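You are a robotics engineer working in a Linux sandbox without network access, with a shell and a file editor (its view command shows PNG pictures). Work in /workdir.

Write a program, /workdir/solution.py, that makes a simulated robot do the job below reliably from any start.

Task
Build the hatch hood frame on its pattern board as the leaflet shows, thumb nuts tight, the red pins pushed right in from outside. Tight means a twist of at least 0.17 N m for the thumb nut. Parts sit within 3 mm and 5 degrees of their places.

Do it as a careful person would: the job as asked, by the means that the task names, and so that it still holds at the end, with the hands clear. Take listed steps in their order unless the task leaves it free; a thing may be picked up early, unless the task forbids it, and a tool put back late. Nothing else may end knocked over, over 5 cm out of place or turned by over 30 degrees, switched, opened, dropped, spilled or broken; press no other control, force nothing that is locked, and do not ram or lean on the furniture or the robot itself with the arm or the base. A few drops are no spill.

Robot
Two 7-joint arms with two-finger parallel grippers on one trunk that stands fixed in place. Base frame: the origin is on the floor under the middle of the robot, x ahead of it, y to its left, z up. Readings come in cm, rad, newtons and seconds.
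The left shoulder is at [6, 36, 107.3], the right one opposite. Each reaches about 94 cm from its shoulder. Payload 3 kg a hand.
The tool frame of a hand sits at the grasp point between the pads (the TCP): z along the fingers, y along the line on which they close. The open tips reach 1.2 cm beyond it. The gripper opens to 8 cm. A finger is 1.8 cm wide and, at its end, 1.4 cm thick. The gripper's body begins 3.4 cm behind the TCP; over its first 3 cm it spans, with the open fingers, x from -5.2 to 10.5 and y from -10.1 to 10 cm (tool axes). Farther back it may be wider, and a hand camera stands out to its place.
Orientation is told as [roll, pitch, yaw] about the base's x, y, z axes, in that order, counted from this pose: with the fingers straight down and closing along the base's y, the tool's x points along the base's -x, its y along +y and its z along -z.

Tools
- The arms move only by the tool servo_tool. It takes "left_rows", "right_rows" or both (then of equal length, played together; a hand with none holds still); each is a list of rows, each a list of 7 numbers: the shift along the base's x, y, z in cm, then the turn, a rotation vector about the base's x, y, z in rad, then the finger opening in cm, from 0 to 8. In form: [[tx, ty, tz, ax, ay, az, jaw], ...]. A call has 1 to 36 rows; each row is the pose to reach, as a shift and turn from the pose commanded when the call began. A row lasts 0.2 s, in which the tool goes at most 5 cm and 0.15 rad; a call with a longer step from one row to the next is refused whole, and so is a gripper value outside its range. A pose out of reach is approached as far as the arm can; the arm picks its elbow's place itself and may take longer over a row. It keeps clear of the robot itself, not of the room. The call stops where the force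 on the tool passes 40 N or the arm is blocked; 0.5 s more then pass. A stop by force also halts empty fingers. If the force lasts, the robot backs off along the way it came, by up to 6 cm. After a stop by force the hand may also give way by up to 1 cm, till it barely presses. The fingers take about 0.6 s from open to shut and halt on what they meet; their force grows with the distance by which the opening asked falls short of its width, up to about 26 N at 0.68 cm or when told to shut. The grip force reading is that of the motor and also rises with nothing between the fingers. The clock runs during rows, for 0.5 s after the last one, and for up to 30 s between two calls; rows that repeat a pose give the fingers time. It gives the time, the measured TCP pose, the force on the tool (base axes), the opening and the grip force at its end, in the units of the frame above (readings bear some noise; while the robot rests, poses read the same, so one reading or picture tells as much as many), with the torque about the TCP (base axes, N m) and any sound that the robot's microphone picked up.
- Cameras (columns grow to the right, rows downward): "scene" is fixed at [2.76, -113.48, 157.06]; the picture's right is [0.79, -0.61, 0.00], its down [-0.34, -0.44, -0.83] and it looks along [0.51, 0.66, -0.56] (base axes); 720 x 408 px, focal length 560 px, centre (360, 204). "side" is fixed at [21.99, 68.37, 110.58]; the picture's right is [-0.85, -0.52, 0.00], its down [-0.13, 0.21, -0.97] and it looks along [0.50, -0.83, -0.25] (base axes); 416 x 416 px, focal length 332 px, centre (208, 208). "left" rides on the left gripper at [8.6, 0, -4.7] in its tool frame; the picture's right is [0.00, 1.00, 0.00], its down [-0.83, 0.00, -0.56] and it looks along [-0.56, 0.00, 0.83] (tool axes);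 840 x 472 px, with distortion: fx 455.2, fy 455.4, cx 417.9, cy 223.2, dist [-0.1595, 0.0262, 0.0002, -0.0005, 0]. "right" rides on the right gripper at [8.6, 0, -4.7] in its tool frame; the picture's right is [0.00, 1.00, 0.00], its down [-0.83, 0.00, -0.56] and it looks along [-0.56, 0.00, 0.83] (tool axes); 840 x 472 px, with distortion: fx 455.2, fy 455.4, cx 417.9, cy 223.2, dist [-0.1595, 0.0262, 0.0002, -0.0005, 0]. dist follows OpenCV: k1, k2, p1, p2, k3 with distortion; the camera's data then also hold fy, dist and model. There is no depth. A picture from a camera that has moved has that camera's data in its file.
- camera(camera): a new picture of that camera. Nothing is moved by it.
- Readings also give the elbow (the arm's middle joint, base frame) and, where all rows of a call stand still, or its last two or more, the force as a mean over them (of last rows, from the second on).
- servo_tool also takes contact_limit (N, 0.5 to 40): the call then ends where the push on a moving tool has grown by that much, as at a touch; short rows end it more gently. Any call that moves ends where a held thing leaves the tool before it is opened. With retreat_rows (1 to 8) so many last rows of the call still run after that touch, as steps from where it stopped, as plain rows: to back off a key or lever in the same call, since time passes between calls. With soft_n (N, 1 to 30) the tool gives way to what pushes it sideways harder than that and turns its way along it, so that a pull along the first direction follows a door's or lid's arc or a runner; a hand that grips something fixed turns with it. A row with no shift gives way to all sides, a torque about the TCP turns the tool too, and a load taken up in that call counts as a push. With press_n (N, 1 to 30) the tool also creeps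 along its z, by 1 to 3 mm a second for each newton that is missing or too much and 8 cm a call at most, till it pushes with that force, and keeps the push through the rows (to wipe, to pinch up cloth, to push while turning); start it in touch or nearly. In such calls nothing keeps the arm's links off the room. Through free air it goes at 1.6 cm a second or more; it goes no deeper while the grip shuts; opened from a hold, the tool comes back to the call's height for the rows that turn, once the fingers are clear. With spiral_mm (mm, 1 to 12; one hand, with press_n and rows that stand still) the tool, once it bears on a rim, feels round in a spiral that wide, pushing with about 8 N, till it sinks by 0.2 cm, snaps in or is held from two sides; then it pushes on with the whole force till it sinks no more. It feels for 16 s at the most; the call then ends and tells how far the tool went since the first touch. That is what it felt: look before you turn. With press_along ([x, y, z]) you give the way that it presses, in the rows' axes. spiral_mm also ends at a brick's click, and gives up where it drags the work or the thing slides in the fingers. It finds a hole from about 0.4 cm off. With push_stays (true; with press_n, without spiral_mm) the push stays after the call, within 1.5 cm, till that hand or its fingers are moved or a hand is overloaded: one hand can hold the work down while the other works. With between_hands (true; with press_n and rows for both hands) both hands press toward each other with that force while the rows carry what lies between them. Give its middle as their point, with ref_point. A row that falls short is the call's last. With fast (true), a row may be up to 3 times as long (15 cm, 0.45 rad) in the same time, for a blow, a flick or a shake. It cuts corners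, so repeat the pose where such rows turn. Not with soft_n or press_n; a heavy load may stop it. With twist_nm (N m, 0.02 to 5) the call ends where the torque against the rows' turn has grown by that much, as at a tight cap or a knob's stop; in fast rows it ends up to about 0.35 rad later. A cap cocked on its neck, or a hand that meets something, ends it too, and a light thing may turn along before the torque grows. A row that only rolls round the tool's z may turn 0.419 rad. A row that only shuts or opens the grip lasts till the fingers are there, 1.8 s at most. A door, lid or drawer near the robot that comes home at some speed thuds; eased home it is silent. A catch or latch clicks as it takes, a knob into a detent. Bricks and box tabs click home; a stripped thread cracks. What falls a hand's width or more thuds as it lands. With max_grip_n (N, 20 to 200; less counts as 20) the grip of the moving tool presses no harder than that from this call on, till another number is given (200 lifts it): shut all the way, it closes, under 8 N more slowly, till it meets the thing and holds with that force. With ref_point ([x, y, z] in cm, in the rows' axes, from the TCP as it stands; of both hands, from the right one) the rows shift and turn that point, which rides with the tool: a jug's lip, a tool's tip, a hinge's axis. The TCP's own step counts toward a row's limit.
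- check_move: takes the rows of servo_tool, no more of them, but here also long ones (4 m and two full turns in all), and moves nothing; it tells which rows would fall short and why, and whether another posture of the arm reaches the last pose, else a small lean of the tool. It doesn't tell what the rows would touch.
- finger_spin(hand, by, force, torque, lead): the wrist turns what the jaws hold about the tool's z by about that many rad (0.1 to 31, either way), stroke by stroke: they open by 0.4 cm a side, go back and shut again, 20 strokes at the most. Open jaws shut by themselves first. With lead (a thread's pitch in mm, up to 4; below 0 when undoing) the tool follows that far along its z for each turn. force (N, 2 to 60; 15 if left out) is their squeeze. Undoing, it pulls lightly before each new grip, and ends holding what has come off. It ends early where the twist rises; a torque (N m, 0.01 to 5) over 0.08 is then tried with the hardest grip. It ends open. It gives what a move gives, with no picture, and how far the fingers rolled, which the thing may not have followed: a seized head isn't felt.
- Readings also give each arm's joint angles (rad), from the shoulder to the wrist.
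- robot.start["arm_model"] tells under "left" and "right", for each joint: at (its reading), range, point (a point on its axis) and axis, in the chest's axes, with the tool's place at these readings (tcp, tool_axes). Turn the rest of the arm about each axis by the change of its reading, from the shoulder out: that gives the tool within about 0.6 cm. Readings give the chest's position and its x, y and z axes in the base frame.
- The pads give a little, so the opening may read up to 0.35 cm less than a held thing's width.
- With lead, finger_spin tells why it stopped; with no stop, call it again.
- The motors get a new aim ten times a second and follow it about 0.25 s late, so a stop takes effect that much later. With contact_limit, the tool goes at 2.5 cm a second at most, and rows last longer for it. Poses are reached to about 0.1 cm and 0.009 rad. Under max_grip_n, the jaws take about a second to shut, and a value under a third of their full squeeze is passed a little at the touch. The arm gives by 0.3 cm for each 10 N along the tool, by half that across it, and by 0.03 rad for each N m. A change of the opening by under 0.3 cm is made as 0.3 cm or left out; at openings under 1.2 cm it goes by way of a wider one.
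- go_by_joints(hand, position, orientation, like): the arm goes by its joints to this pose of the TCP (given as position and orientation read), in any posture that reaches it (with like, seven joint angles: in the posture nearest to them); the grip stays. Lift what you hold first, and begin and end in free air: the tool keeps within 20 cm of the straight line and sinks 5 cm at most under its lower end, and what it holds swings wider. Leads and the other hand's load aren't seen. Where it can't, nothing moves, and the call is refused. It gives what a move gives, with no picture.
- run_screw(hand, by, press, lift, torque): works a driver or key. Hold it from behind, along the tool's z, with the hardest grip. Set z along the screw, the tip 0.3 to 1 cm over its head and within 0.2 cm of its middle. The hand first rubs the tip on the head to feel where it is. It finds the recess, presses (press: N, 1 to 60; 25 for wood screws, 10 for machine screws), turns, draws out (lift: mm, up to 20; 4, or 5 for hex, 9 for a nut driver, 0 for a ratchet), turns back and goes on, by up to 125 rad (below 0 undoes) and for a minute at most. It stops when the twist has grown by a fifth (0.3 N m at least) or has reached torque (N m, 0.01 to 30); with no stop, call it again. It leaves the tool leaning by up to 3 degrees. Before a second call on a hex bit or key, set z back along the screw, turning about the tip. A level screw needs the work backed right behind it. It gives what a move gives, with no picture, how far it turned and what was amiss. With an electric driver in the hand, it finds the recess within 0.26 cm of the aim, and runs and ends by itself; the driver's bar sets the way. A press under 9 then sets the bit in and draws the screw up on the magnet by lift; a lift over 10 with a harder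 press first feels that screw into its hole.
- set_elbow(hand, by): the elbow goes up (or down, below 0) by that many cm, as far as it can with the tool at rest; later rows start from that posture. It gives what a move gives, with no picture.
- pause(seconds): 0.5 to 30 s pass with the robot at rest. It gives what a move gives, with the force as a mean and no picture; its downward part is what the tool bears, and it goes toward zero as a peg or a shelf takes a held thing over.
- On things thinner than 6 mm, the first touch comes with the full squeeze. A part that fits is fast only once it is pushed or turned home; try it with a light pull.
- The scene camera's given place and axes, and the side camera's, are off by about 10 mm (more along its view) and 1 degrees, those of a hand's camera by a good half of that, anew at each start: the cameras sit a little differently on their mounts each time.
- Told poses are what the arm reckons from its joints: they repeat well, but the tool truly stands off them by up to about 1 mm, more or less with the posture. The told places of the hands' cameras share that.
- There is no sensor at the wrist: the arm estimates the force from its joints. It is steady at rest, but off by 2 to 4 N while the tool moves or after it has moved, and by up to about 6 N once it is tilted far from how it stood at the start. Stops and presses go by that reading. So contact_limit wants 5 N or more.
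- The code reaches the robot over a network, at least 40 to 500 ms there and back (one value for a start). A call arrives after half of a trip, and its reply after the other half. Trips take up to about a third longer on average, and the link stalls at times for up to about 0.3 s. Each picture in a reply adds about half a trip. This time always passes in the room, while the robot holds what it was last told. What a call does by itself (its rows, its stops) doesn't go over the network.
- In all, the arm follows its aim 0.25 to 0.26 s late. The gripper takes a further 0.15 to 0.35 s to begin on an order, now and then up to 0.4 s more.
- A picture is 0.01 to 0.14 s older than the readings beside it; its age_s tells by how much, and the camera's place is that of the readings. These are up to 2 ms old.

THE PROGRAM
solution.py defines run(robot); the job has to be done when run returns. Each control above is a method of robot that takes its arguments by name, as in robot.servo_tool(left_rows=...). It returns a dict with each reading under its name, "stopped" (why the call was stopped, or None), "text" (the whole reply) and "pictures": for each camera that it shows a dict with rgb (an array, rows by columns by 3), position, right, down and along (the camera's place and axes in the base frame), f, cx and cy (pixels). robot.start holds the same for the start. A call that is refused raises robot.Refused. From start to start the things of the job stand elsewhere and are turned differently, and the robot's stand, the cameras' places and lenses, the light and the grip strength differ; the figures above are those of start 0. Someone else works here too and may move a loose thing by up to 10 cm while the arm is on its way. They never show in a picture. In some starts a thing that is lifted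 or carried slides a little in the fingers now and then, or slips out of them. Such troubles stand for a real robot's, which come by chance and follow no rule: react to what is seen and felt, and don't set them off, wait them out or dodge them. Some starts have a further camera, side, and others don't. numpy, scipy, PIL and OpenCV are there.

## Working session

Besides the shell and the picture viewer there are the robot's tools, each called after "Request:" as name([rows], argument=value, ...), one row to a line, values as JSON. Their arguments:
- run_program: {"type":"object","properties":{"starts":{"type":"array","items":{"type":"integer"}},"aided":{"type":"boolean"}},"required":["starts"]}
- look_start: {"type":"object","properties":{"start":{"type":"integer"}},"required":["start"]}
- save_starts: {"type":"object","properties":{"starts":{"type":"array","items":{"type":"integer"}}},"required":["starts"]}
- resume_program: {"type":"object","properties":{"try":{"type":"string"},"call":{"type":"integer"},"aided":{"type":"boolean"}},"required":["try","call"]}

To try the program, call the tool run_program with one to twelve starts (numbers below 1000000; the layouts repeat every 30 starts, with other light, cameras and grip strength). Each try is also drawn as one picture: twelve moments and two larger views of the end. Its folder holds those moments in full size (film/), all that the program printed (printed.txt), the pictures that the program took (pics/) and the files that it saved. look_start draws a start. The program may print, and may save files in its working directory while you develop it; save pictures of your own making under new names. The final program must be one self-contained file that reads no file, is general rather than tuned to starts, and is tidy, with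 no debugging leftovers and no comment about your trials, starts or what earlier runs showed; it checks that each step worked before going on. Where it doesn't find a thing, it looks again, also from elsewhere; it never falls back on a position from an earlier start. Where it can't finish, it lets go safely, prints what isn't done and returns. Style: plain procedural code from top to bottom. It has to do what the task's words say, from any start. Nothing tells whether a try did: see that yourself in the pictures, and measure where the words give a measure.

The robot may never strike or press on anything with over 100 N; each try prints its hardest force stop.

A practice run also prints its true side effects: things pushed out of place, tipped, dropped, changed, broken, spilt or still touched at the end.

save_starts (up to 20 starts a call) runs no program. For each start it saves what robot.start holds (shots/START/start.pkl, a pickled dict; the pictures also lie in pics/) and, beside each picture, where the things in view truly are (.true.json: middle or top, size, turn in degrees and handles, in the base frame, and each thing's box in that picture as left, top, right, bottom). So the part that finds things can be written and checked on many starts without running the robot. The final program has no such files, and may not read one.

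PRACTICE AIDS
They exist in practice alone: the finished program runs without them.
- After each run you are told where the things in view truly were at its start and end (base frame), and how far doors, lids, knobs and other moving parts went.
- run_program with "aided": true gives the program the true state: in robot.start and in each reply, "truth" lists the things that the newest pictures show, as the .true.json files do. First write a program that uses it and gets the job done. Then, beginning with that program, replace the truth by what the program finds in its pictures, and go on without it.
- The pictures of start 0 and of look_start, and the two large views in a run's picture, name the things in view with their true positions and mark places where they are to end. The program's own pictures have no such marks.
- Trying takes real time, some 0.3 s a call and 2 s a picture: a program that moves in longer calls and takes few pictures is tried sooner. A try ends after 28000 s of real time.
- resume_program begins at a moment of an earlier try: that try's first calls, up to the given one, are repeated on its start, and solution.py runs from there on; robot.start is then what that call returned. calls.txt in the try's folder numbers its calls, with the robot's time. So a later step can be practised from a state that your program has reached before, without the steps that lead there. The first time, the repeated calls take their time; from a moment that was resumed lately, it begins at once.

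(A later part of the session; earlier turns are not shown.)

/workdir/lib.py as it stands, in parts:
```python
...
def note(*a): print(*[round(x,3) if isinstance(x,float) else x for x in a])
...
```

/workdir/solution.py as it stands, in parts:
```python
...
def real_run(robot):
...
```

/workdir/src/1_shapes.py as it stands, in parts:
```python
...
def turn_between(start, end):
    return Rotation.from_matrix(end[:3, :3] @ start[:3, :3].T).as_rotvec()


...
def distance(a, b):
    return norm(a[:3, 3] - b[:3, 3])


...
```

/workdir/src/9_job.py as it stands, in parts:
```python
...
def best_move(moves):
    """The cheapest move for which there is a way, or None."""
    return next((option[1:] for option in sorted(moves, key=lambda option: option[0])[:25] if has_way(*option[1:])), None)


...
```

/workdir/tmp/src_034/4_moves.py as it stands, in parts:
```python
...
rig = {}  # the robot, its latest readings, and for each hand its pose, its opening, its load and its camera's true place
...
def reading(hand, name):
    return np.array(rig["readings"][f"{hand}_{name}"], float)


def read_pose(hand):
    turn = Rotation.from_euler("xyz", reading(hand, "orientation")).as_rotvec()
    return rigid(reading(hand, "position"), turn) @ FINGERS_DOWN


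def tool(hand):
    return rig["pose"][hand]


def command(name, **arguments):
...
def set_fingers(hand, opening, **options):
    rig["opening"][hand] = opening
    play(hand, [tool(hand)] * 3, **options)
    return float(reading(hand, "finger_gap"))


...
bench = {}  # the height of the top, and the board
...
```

```bash
cd /workdir; cat > exp/chaos2.py <<'E'
# practice only: drops held parts at a random moment of their carry, and sometimes forces the last-resort moves
_play=play; _follow=follow_route; _CH={'armed':False,'due':0,'rng':None,'force':None}
def follow_route(hand,goal):
    held=rig['held'][hand]
    _CH['armed']=bool(held) and _CH['due']>0 and held['grip']['use'] not in('right','pluck') and distance(tool(hand),goal)>6 and held['kind']==_CH['kind']
    try: _follow(hand,goal)
    finally: _CH['armed']=False
def play(hand,poses,**options):
    if not _CH['armed']: return _play(hand,poses,**options)
    _CH['armed']=False; held=rig['held'][hand]; w=float(reading(hand,'finger_gap'))
    ok=[i for i,p in enumerate(poses) if i>2 and p[0,3]>57+0.4*max(0,p[2,3]-82)]
    if not ok: return _play(hand,poses,**options)
    _CH['due']-=1; k=int(_CH['rng'].choice(ok))
    if k>30: _play(hand,poses[:k-30]); poses=poses[k-30:]; k=30
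    start=tool(hand)
    rows=[[*(p[:3,3]-start[:3,3]),*turn_between(start,p),0.0 if i<k-3 else min(8,w+0.5)] for i,p in enumerate(poses[:k+1])]
    command('servo_tool',**{hand+'_rows':np.round(rows,4).tolist()}); rig['pose'][hand]=read_pose(hand)
    command('pause',seconds=1); set_fingers(hand,0.0); note('CHAOS drop',held['kind'],k,reading(hand,'position'))
    u=_CH['rng'].random(); _CH['force']=plan_pushing if u<0.25 else plan_plucking if u<0.4 else None
    return True
_next_move=next_move
def next_move(loose,handled,goals):
    f,_CH['force']=_CH['force'],None
    if rig['readings']['time_s']>4300 or _time.process_time()>2200: raise RuntimeError('out of practice time')
    return (f and handled and best_move(f(handled))) or _next_move(loose,handled,goals)
_build=build
def build(kind,sx,sy):
    if _CH['rng'] is None:
        _CH['rng']=np.random.default_rng(int(abs(bench['board'][0,3])*1e6)%100000); _CH['group']=_CH['rng'].integers(2)
        note('CHAOS group',_CH['group'])
    plan_={'nut':0.8,'mount':0.3,'batten':0.25} if _CH['group'] else {'pin':1.2,'mount':0.3,'batten':0.35}
    if kind=='nut' and not _CH['group']: return
    _CH['due']=int(plan_.get(kind,0)+_CH['rng'].random()); _CH['kind']=kind
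    _build(kind,sx,sy)
def dev_run(robot):
    real_run(robot)
E
sleep 420; cat tmp/ch_nut.txt
```

```text
104 034_start39/s6 nut [-17.2   4.    0.7  -3.1  -0.    3. ]: nut-fit/r(-14,-40,t0.0) pluck/r(-18,4,t3.1) pluck/r(-18,4,t3.1) pluck/r(-19,4,t3.1) pluck/l(-17,5,t3.1) pluck/r(-19,4,t3.1) pluck/r(-19,4,t3.1) 348s
106 034_start39/s6 nut [ 2.4  7.6  1.9  3.1 -0.  -0.5]: pluck/r(-2,4,t3.1) right/r(-14,-42,t0.0) done 40s
112 034_start40/s6 nut [-9.9  8.3  1.9 -3.1 -0.  -1.8]: pluck/r(-2,4,t3.1) right/r(-13,-39,t0.0) done 59s
```

```bash
cd /workdir && ps aux | grep python | head; cat tmp/ch_nut.txt | tail -40; echo ----; cat tmp/ch_mount.txt | tail -40; wc -l src/*
```

```text
agent     4816  0.0  0.0   7696  3280 ?        S    14:00   0:00 timeout 1100 python -W ignore chain.py nut NONE,pluck,clear
agent     4999  0.0  0.0   4320  2656 ?        S    14:18   0:00 grep python
104 034_start39/s6 nut [-17.2   4.    0.7  -3.1  -0.    3. ]: nut-fit/r(-14,-40,t0.0) pluck/r(-18,4,t3.1) pluck/r(-18,4,t3.1) pluck/r(-19,4,t3.1) pluck/l(-17,5,t3.1) pluck/r(-19,4,t3.1) pluck/r(-19,4,t3.1) 348s
106 034_start39/s6 nut [ 2.4  7.6  1.9  3.1 -0.  -0.5]: pluck/r(-2,4,t3.1) right/r(-14,-42,t0.0) done 40s
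112 034_start40/s6 nut [-9.9  8.3  1.9 -3.1 -0.  -1.8]: pluck/r(-2,4,t3.1) right/r(-13,-39,t0.0) done 59s
114 034_start40/s6 nut [-14.1   5.4  -0.    3.1   1.6  -0. ]: push/r(-18,7,t1.6) right/r(-2,0,t0.0) done 89s
125 034_start49/s8 nut [-4.6 29.2 -0.   0.   1.6 -0.5]: pluck/l(-18,22,t1.6) right/l(-19,23,t0.0) done 69s
130 034_start49/s7 nut [-17.6   4.3   0.7  -3.1  -0.    1.6]: pluck/r(-18,4,t3.1) pluck/r(-19,4,t3.1) pluck/r(-19,4,t3.1) pluck/r(-19,4,t3.1) pluck/r(-19,4,t3.1) pluck/r(-18,4,t3.1) pluck/l(-18,4,t3.1) 369s
----
   294 src/1_shapes.py
   285 src/2_vision.py
   105 src/3_arms.py
   194 src/4_moves.py
   289 src/5_looking.py
   332 src/6_planning.py
   176 src/7_survey.py
   311 src/8_handling.py
   245 src/9_job.py
  2231 totalcat: tmp/ch_mount.txt: No such file or directory
```

```bash
cd /workdir && cat src/6_planning.py
```

```text
# ---------------------------------------------------------------- choosing grips
# A grip holds the hand's pose in the part's frame, the width between the fingers, a cost, and its
# use: to "fit" the part under the hand's own camera, to fit it "watched" by the other hand's
# camera, only to "shift" it to a better place, only to "drag" it there, to "right" it after a fall,
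# or to "pluck" or "push" it from a spot where no proper grip gets at it.

SLIDING = ("drag", "push")
RANDOM = np.random.default_rng(0)


def grip(point, width, use, yaw, pitch, roll=0.0, cost=0.0, tips=True, play=1.2):
    """With tips, the point gives the height of the lower corner of the finger tips."""
    pose = flat(*point, yaw) @ rigid(turn=roll * X) @ rigid(turn=pitch * Y) @ FINGERS_DOWN
    if tips:
        pose = shifted(pose, (1.2 * np.cos(pitch) + 0.9 * abs(np.sin(pitch))) * Z - 0.6 * pose[:3, 2] * (1, 1, 0))
    cost += 2 * (pitch ** 2 + roll ** 2) + 1.5 * (use == "watched") + 1.5 * max(0.0, 1.2 - play)
    return {"pose": pose, "width": width, "opening": width + play, "use": use, "cost": cost}


def grips_for(kind):
    pitches, found = np.arange(-6, 7) / 10, []
    for yaw, toward_camera in ((0.0, -1), (pi, 1)):
        if kind == "pad":
            found += [grip((toward_camera * x, 0, 0.2), 3.6, "fit" if 0 <= x <= 2.5 and pitch > -0.45 else "shift", yaw, pitch, cost=0.2 * abs(x), play=play)
                      for x in (0, 2.5, -3, 5, -5) for pitch in pitches[::2] for play in (1.2, 0.6)]
            found += [grip((s * 8.3, 0, PAD_THICKNESS + 0.1), 0.5, "drag", yaw + askew, pitch, cost=1.0)
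                      for s in SIGNS for askew in np.arange(2, 9) * pi / 10 for pitch in (-0.55, -0.42, -0.3, 0, 0.3)]
        if kind == "batten":
            found += [grip((toward_camera * x, 0, 0.2), 2.0, "fit" if 4 <= x <= 6 and pitch > -0.35 else "shift", yaw, pitch, cost=0.2 * abs(x - 4.5), play=play)
                      for x in (4.5, 6, 0, -4.5, 9, -9) for pitch in pitches[::2] for play in (1.2, 0.6)]
            found += [grip((s * 11.8, 0, 0.2), 2.0 + 1.5 * abs(askew), "drag", yaw + askew, pitch, cost=1.0 + abs(askew))
                      for s in SIGNS for askew in (0, 0.4, -0.4) for pitch in (-0.5, 0, 0.4, 0.7)]
        if kind == "mount":
            found += [grip((FORK_OFFSET, 0, 0.9), 2 * FORK_HALF_WIDTH, "fit" if yaw == 0 and pitch > -0.45 else "watched", yaw, pitch)
                      for pitch in np.arange(-5, 10) / 10]
            found += [grip((FORK_OFFSET, 0, 1.3), 2.72, "shift", yaw + pi / 2, pitch, cost=0.5) for pitch in np.arange(-5, 10) / 10]
            found += [grip((x, 0, z), width, "drag", yaw + askew, pitch, cost=1.0 + abs(askew)) for pitch in (0.45, 0.6, 0.75, 0.9)
                      for x, z, width, askew in [(-0.3, 0.06, 2.8 + abs(a), a) for a in (0, 0.35, -0.35)] + [(FORK_OFFSET, 1.3, 3.1, a) for a in (0.4, 0.8, 1.2, -0.4, -0.8, -1.2)]]
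            found += [grip((FORK_OFFSET + s * 1.9, 0, 0.8), 2.72, "drag", yaw + pi / 2, pitch, cost=2.0, play=5.0) for s in SIGNS for pitch in (0.6, 0.7, 0.8)]
        if kind == "pin":
            found += [grip((-1.75, 0, 0.12 - PIN_RADIUS), 2 * PIN_RADIUS, "fit" if yaw and pitch > 0 else "shift", yaw, pitch)
                      for pitch in np.arange(-3, 8) / 10]
            found += [grip((-0.09, 0, 0.12 - PIN_RADIUS), 4.93, "shift", yaw + pi / 2, pitch, cost=1.5, play=0.8) for pitch in pitches[2::2]]
        if kind == "bow":
            found += [grip((0, y, BOW_HEIGHT), 2.18, "watched", yaw + pi / 2, pitch, roll, 0.2 * abs(y), tips=False)
                      for y in (0, 2.75, -2.75) for pitch in (0, 0.15, -0.15, 0.3) for roll in np.arange(-5, 6) / 10
                      if y or abs(roll) < 0.25]
    if kind == "nut":
        found = [grip((0, 0, 1.9), 2.35, "fit", yaw, pitch, cost=8 * abs(pitch), tips=False)
                 for yaw in np.arange(16) * pi / 8 for pitch in (0, 0.25, -0.25, 0.35, -0.35)]
    return found


# Where a part can be pinched from any side: the point, the line on which the fingers close, and the width.
PINCHES = {"pad": [((x, 0, 0.6), (0, np.cos(a), np.sin(a)), 3.6 * np.cos(a) + PAD_THICKNESS * abs(np.sin(a)))
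                   for x in (0, 4, -4, 10.5, -10.5) for a in (0, 0.3, -0.3, 0.55, -0.55, pi / 2)],
           "batten": [((x, 0, 0.5), line, width) for x in (0, 4, -4, 8, -8) for line, width in ((Y, 2.0), (Z, 1.05))],
           "mount": [((FORK_OFFSET, 0, 2.2), X, 2.72), ((FORK_OFFSET, 0, 2.0), Y, 2 * FORK_HALF_WIDTH),
                     *[((x, 0, 0.25), Y, 2.8) for x in (-0.4, 2.5, FORK_OFFSET)]],
           "nut": [((0, 0, 1.4), line, 2.35) for line in (X, Y, X + Y, X - Y)] + [((0, 0, 1.0), Z, NUT_HEIGHT)],
           "pin": [((-1.75, 0, 0), line, 2 * PIN_RADIUS) for line in (Y, Z, Y + Z, Y - Z)] + [((-0.09, 0, 0), X, 4.93)],
           "bow": [((0, y, BOW_HEIGHT), np.cos(a) * X + np.sin(a) * Z, 2.18) for y in (2.75, -2.75) for a in np.arange(0, pi, 0.15)]}


def righting_grips(kind):
    poses = [(frame(point, s * np.array(line)) @ rigid(turn=pi / 2 * X) @ rigid(turn=angle * Y), width)
             for point, line, width in PINCHES[kind] for s in SIGNS for angle in np.arange(0, 2 * pi, 0.1)]
    return [{"pose": backed_off(pose, back), "width": width, "opening": width + 1.2, "use": "right",
             "cost": 2 * back + 0.1 * norm(pose[:3, 3] - MIDDLES[kind])}
            for pose, width in poses for back in (0, 0.5, 0.9) if kind != "bow" or abs(pose[1, 2]) < 0.4 and back < 0.9]


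def plucking_grips(part):
    """Pinches from above that are narrow, and at random off-centre and askew."""
    kind, found = part["kind"], []
    for proper in RANDOM.choice([grip for grip in righting_grips(kind) if (part["pose"] @ grip["pose"])[2, 2] < -0.3], 12000):
        aside, askew = RANDOM.uniform(-0.7, 0.7), RANDOM.normal(0, RANDOM.uniform(0.1, 0.5), 3)
        pose = proper["pose"] @ rigid(aside * X, askew)
        x, y, z = transform(inv(pose), CLOUDS[kind]).T
        span = y[(np.abs(x) < 1.1) & (z < 1.3) & (np.abs(y) < 4)]
        if len(span) > 9:
            found.append({"pose": pose @ rigid((span.min() + span.max()) / 2 * Y), "width": np.ptp(span), "opening": np.ptp(span) + 0.5,
                          "use": "pluck", "cost": proper["cost"] + abs(aside) + 3 * norm(askew[::2])})
    return found


GRIPS = {kind: grips_for(kind) for kind in PINCHES}
failures = []  # the hands and their poses where the present step has gone wrong


def backed_off(pose, by=4.5):
    return pose @ rigid(-by * Z)


def strain(hand, pose, opening, points, way):
    """What it costs to have the open hand at this pose and to shift it by way; infinite if that can't be done or keeps failing."""
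    alike = sum(hand == other and distance(pose, there) < 3 and norm(turn_between(pose, there)) < 0.25 for other, there in failures)
    if alike > 2 or not all(reachable(hand, one) for one in (pose, shifted(pose, way), backed_off(pose))):
        return np.inf
    least = np.inf
    for other in (pose, shifted(pose, way), backed_off(pose)):
        least = min(least, room(hand, other, opening, points))
        if least < 0:
            return np.inf
    _, wrist, span, _, bend = posture(hand, pose)
    awkward = 0.01 * span + 0.12 * max(0.0, span - 68) ** 2 + max(0.0, 0.3 - bend) + wrist[2, 1] ** 2 / 2 + 0.3 * crampedness(hand, pose)
    return max(0.0, 0.8 - least) + awkward + 0.4 * alike ** 2


def usable_grips(kind, place, pairs, surroundings):
    """The cost of each of these pairs of hand and grip number that is possible with the part at this place."""
    points = np.vstack([surroundings, transform(place["pose"], CLOUDS[kind])])
    grips = GRIPS[kind]
    costs = {(hand, k): grips[k]["cost"] / 2 + strain(hand, place["pose"] @ grips[k]["pose"], grips[k]["opening"], points, place["way"])
             for hand, k in pairs}
    return {pair: cost for pair, cost in costs.items() if cost < np.inf}


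def first_usable(kind, place, pairs, surroundings):
    """As usable_grips, but goes through the pairs only until some are possible."""
    for k in range(0, min(len(pairs), 60), 10):
        costs = usable_grips(kind, place, pairs[k:k + 10], surroundings)
        if costs:
            return costs
    return {}


def lies_free(kind, pose, points, margin):
    """Whether a part at this pose keeps the margin from all that stands higher than its bottom."""
    solids = solids_of(kind, pose)
    return gap(solids, points[points[:, 2] > lowest(solids) + 0.25], margin + 0.1) > margin


def plan(part, goals, uses, stops=()):
    """The possible moves of a part: to one of the goals, or with stops to one from which a goal can be reached.

    A goal or stop holds a pose and the way from there to where the part is free. A move holds
    the cost, the part, the hand, the grip and the goal or stop. Uses tells which grips may fit the part.
    """
    kind, grips, points = part["kind"], GRIPS[part["kind"]], clouds(part)
    pairs = list(itertools.product(HANDS, range(len(grips))))
    fitting = [pair for pair in pairs if grips[pair[1]]["use"] in uses]
    if not stops:
        taking = usable_grips(kind, part, fitting, points)
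        return [(taking[hand, k] + cost, part, hand, grips[k], goal)
                for goal in goals for (hand, k), cost in usable_grips(kind, goal, taking, points).items()]
    ending, moves = {}, []
    for goal in goals:
        for pair, cost in usable_grips(kind, goal, fitting, points).items():
            ending[pair] = min(cost, ending.get(pair, np.inf))
    taking = usable_grips(kind, part, pairs, points) if ending else {}
    lifting = sorted((pair for pair in pairs if grips[pair[1]]["use"] != "drag"), key=lambda pair: grips[pair[1]]["cost"])
    for stop in stops if taking else ():
        if lies_free(kind, stop["pose"], points, 0.8):
            slides = (abs(stop["pose"][2, 3] - part["pose"][2, 3]) < 0.5 and norm(turn_between(part["pose"], stop["pose"])) < 0.5
                      and all(lies_free(kind, between_poses(part["pose"], stop["pose"], t), points, 0.3) for t in (0.3, 0.5, 0.7)))
            movers = [pair for pair in sorted(taking, key=taking.get) if slides or grips[pair[1]]["use"] != "drag"]
            arriving = first_usable(kind, stop, movers, points)
            leaving = first_usable(kind, stop, sorted(ending, key=ending.get) if arriving else [], points)
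            if arriving and not leaving and not any(pair in taking for pair in lifting):
                leaving = first_usable(kind, stop, lifting, points)
            onward = min([cost + ending.get(pair, 20) for pair, cost in leaving.items()], default=np.inf)
            moves += [(2 + taking[hand, k] + cost + onward, part, hand, grips[k], stop)
                      for (hand, k), cost in arriving.items() if leaving]
    return moves


def release(kind, grip, up):
    """The tilt that has this axis of a part upward, and how far the part falls if the grip lets it go so."""
    tilt = rigid(turn=unit(cross(up, Z)) * np.arccos(min(up[2], 1)))
    solids = robot_solids("right", tilt @ grip["pose"], grip["opening"])
    return tilt, max(0.0, lowest(solids_of(kind, tilt)) - min(lowest(solids[:6]) - 0.1, lowest(solids[6:-4]) - 0.45))


def releases(part, grip):
    """Releases that leave a part nearer to upright, each with its cost. A plucked part is let go as it lay.

    An overturned pad comes round in stages: onto its pegs and an edge, onto that edge, and onto its bottom.
    """
    kind, up, lying = part["kind"], part["pose"][2, :3], tilt_of(part["pose"])
    line, gain = X if kind in ("pad", "batten") else grip["pose"][:3, 1], 0.4 if kind == "pad" else 0.6
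    wanted = np.clip(lying - gain, 0.01, pi if kind == "pad" and lying > 2.9 else 1.7)
    ups = [Z] + [transform(rigid(turn=angle * axis), up) for axis in (unit(cross(up, Z)), line, -line)
                 for angle in np.arange(gain + 0.05, 2.0, 0.1) if kind != "bow"]
    for new_up in [up] if grip["use"] == "pluck" else [one for one in ups if one[2] > np.cos(wanted)]:
        if new_up @ grip["pose"][:3, 2] < -0.35:
            tilt, fall = release(kind, grip, new_up)
            if fall <= {"bow": 0, "pad": 4.5}.get(kind, 2.5):
                yield 4 * tilt_of(tilt) + (6 if kind == "pad" else 2) * fall, tilt, fall


def pinches(part, grips):
    """The ways to take hold of a fallen part: cost, hand and grip, the cheapest first."""
    points = np.vstack([clouds(part), transform(part["pose"], CLOUDS[part["kind"]])])
    found = [(grip["cost"] + strain(hand, part["pose"] @ grip["pose"], grip["opening"], points, part["way"]), hand, grip)
             for grip in grips for hand in HANDS]
    return sorted((option for option in found if option[0] < np.inf), key=lambda option: option[0])


def plan_righting(part, grips):
    """Moves that set a fallen part down in the open: upright, or as nearly so as the grip can."""
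    kind, points, moves = part["kind"], clouds(part), []
    options = [(taking + cost, hand, grip, tilt, fall) for taking, hand, grip in pinches(part, grips) for cost, tilt, fall in releases(part, grip)]
    places = [stop["pose"] for stop in resting_places(part) if lies_free(kind, stop["pose"], points, 1.2)]
    for cost, hand, grip, tilt, fall in sorted(options, key=lambda option: option[0])[:150]:
        for place in places if len(moves) < 60 else ():
            pose = place @ rigid(MIDDLES[kind]) @ tilt @ rigid(-MIDDLES[kind])
            pose = shifted(pose, (lowest(solids_of(kind, place)) + fall - lowest(solids_of(kind, pose))) * Z)
            there = strain(hand, pose @ grip["pose"], grip["opening"], points, 2 * Z) + 0.02 * distance(pose, part["pose"])
            moves += [(cost + there, part, hand, grip, {"pose": pose, "way": 2 * Z})] * bool(there < np.inf)
    return moves


def plan_plucking(part):
    return plan_righting(part, plucking_grips(part))


def plan_pushing(part):
    """Moves in which the shut fingers come down behind a part, and push it a little way toward the open."""
    kind, pose, points, moves = part["kind"], part["pose"], clouds(part), []
    own, fingers = transform(pose, CLOUDS[kind]), shape(solids=finger_solids(0))
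    bottom, top = own[:, 2].min(), own[:, 2].max()
    for angle in np.arange(12) * pi / 6 if kind != "bow" else ():
        way = transform(flat(0, 0, 0, angle), X)
        gaps = [gap(solids_of(kind, shifted(pose, length * way)), points[points[:, 2] > bottom + 0.25]) for length in (1, 2, 3, 4)]
        for _ in range(300 if min(gaps) > -0.1 and on_bench(own + 4 * way) else 0):
            at, height = hand_pose(0 * Z, RANDOM.uniform(0, 2 * pi), RANDOM.normal(0, (0.45, 0.45, 0))), RANDOM.uniform(bottom, top - 0.15)
            aim = own[own[:, 2] > height].mean(0) - transform(at, 1.2 * Z)
            at = shifted(at, (*aim[:2], height - lowest(placed(at, fingers)["solids"])))
            while gap(placed(at, fingers)["solids"], own) < 0.1:
                at = shifted(at, -0.15 * way)
            cost = 5 * max(0.0, height + 0.7 - top) + 0.5 * (height - bottom) + 2 * at[2, 2] - 2 * gaps[-1]
            grip = {"pose": inv(pose) @ at, "width": 0.0, "opening": 0.0, "use": "push"}
            moves += [(cost + effort, part, hand, grip, {"pose": shifted(pose, 4 * way), "way": 0 * Z}) for hand in HANDS
                      if (effort := strain(hand, at, 0.0, points, 4 * way) + strain(hand, at, 0.0, points, 2 * way)) < np.inf]
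    return moves


def props(bow):
    """Places where a bow can lean with its top on what is built, so that a finger gets under it."""
    points, side = clouds(bow), -np.sign(bow["pose"][2, 0])
    frame_points = np.vstack([transform(thing["pose"], CLOUDS[thing["kind"]]) for thing in things if thing["built"]])
    for x, y, yaw in itertools.product(np.arange(-22, 3, 3), np.arange(-31, 32, 3), np.arange(16) * pi / 8):
        standing = bench["board"] @ flat(x, y, -BOARD_THICKNESS, yaw)
        if stands_on_both_feet(standing) and gap([rod_solid(*transform(standing, [(side * 14, s * 4, 3.5) for s in SIGNS]), 1)], frame_points) < 0.1:
            leaning = [standing @ rigid(np.sin(tilt) * Z, side * tilt * Y) for tilt in np.arange(1.1, 1.45, 0.02)]
            free = list(itertools.takewhile(lambda pose: lies_free("bow", pose, points, 0.1), leaning))
            bar = transform(inv(free[-1]), frame_points) - BOW_HEIGHT * Z if free else np.zeros((0, 3))
            bearing = bar[np.hypot(bar[:, 0], bar[:, 2]) < 1.55, 1]
            if len(bearing) and bearing.min() < 3 and bearing.max() > -3:
                yield {"pose": free[-1], "way": 3 * Z}


def plan_propping(part):
    """Moves that lean a bow that lies flat on what is built, from where it can be taken to stand upright."""
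    points, takes, moves = clouds(part), pinches(part, righting_grips("bow"))[:30], []
    pairs = list(itertools.product(HANDS, range(len(GRIPS["bow"]))))
    for stop in props(part) if takes else ():
        arriving = [(cost + strain(hand, stop["pose"] @ grip["pose"], grip["opening"], points, stop["way"]), hand, grip) for cost, hand, grip in takes]
        onward = min(usable_grips("bow", stop, pairs, points).values(), default=10) if min(option[0] for option in arriving) < np.inf else 0
        moves += [(cost + onward, part, hand, grip, stop) for cost, hand, grip in arriving if cost < np.inf]
    return moves


def plan_clearing(part):
    """Moves that take a loose neighbour of a part well away from it. The nearest neighbour costs least."""
    points, moves = transform(part["pose"], CLOUDS[part["kind"]]), []
    for other in things:
        kind = other["kind"]
        wanted, apart = 5 if kind in ("mount", "bow") else 3, gap(solids_of(kind, other["pose"]), points, 5)
        if other is not part and is_loose(other) and apart < wanted:
            others = clouds(other)
            stops = [stop for stop in resting_places(other)
                     if lies_free(kind, stop["pose"], others, 1.5) and lies_free(kind, stop["pose"], points, wanted + 0.5)]
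            moves += [(cost + 3 * apart, *rest) for cost, *rest in plan(other, stops, ["fit", "watched", "shift"])]
    return moves


MATING_SPOTS = {"bow": [(x, s * STUD_Y, z) for s in SIGNS for x in (-1, 1) for z in (0, 1.5, -2, -3.5)],
                "mount": [(x, y, z) for x in (-1, 1, 3) for y in (-1, 1) for z in (PLATE_THICKNESS, -2)]}


def can_watch(part, hand, grip, pose):
    """Whether the other hand has a near viewpoint while this one holds the part at the pose."""
    holder, kind = within_reach(hand, pose @ grip["pose"]), part["kind"]
    points = np.vstack([clouds(part), transform(pose, CLOUDS[kind]), round_arm(hand, holder, grip["width"], True)])
    blockers = solids_near(pose, part) + robot_solids(hand, holder, grip["width"])
    return bool(viewpoints(OTHER[hand], transform(pose, MATING_SPOTS[kind]), (16, 22, 28, 33), points, blockers))


def has_way(part, hand, grip, goal):
    """Whether the hand can get to the part, and on from there to the goal, with a bow in sight of the other hand."""
    start, load = part["pose"] @ grip["pose"], solids_of(part["kind"], inv(grip["pose"]))
    above = shifted(goal["pose"], goal["way"] + 1.5 * Z)
    if part["kind"] == "bow" and "final" in goal and not can_watch(part, hand, grip, above):
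        return False
    if route(hand, parking_pose(hand), backed_off(start), grip["opening"], clouds(), fussy=False) is None:
        return False
    start, end = shifted(start, part["way"]), within_reach(hand, above @ grip["pose"])
    return grip["use"] in SLIDING or route(hand, start, end, grip["width"], clouds(part), load, fussy=False) is not None


def resting_places(part):
    """Places where a part can be put down to be taken anew: near where it lies, on the board and beside it."""
    kind, board = part["kind"], bench["board"]
    on_board, yaws = [(-2, y) for y in (0, 4)], np.arange(8) * pi / 4
    beside = [(-18.5, y) for y in (-18, -6, 4, 14, 23)] + [(-6, -26), (-14, -40)]
    if kind in ("pad", "batten"):
        beside, yaws = [(x, y) for x in (-4, 0, 4) for y in (22, -24, -30)], [0, pi]
    if kind == "bow":
        on_board, beside = [(0, 0)], beside + [(x, y) for x in (-8, -2) for y in (21, 25, 29, -21)]
    centred = rigid({"mount": -2.7 * X, "pin": PIN_RADIUS * Z}.get(kind, 0 * X))
    poses = [board @ flat(*spot, z, yaw) @ centred for spots, z in ((on_board, 0), (beside, -BOARD_THICKNESS))
             for spot in spots for yaw in yaws]
    if tilt_of(part["pose"]) < 0.01 and lowest(solids_of(kind, part["pose"])) < bench["top"] + 0.5:
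        nearby = [shifted(part["pose"], (x, y, 0)) for x in (-9, -5, 0) for y in (-7.5, -5, -2.5, 0, 3, 6) if x or y]
        poses += [pose for pose in nearby if on_bench(transform(pose, CLOUDS[kind]))]
    if kind == "bow":
        poses = [pose for pose in poses if stands_on_both_feet(pose)]
    return [{"pose": pose, "way": 2 * Z} for pose in poses]


def stands_on_both_feet(bow):
    feet = transform(bow, [(1.5 * sx, sy * (STUD_Y + 1), 0) for sx, sy in CORNERS])
    return on_bench(feet) and all(abs(floor_under(foot) - foot[2]) < 0.2 for foot in feet)


def on_bench(points):
    """Whether the points lie within the part of the bench's top that the kit has been seen to cover."""
    return (points[:, :2] > bench["covered"][0]).all() and (points[:, :2] < bench["covered"][1]).all()
```

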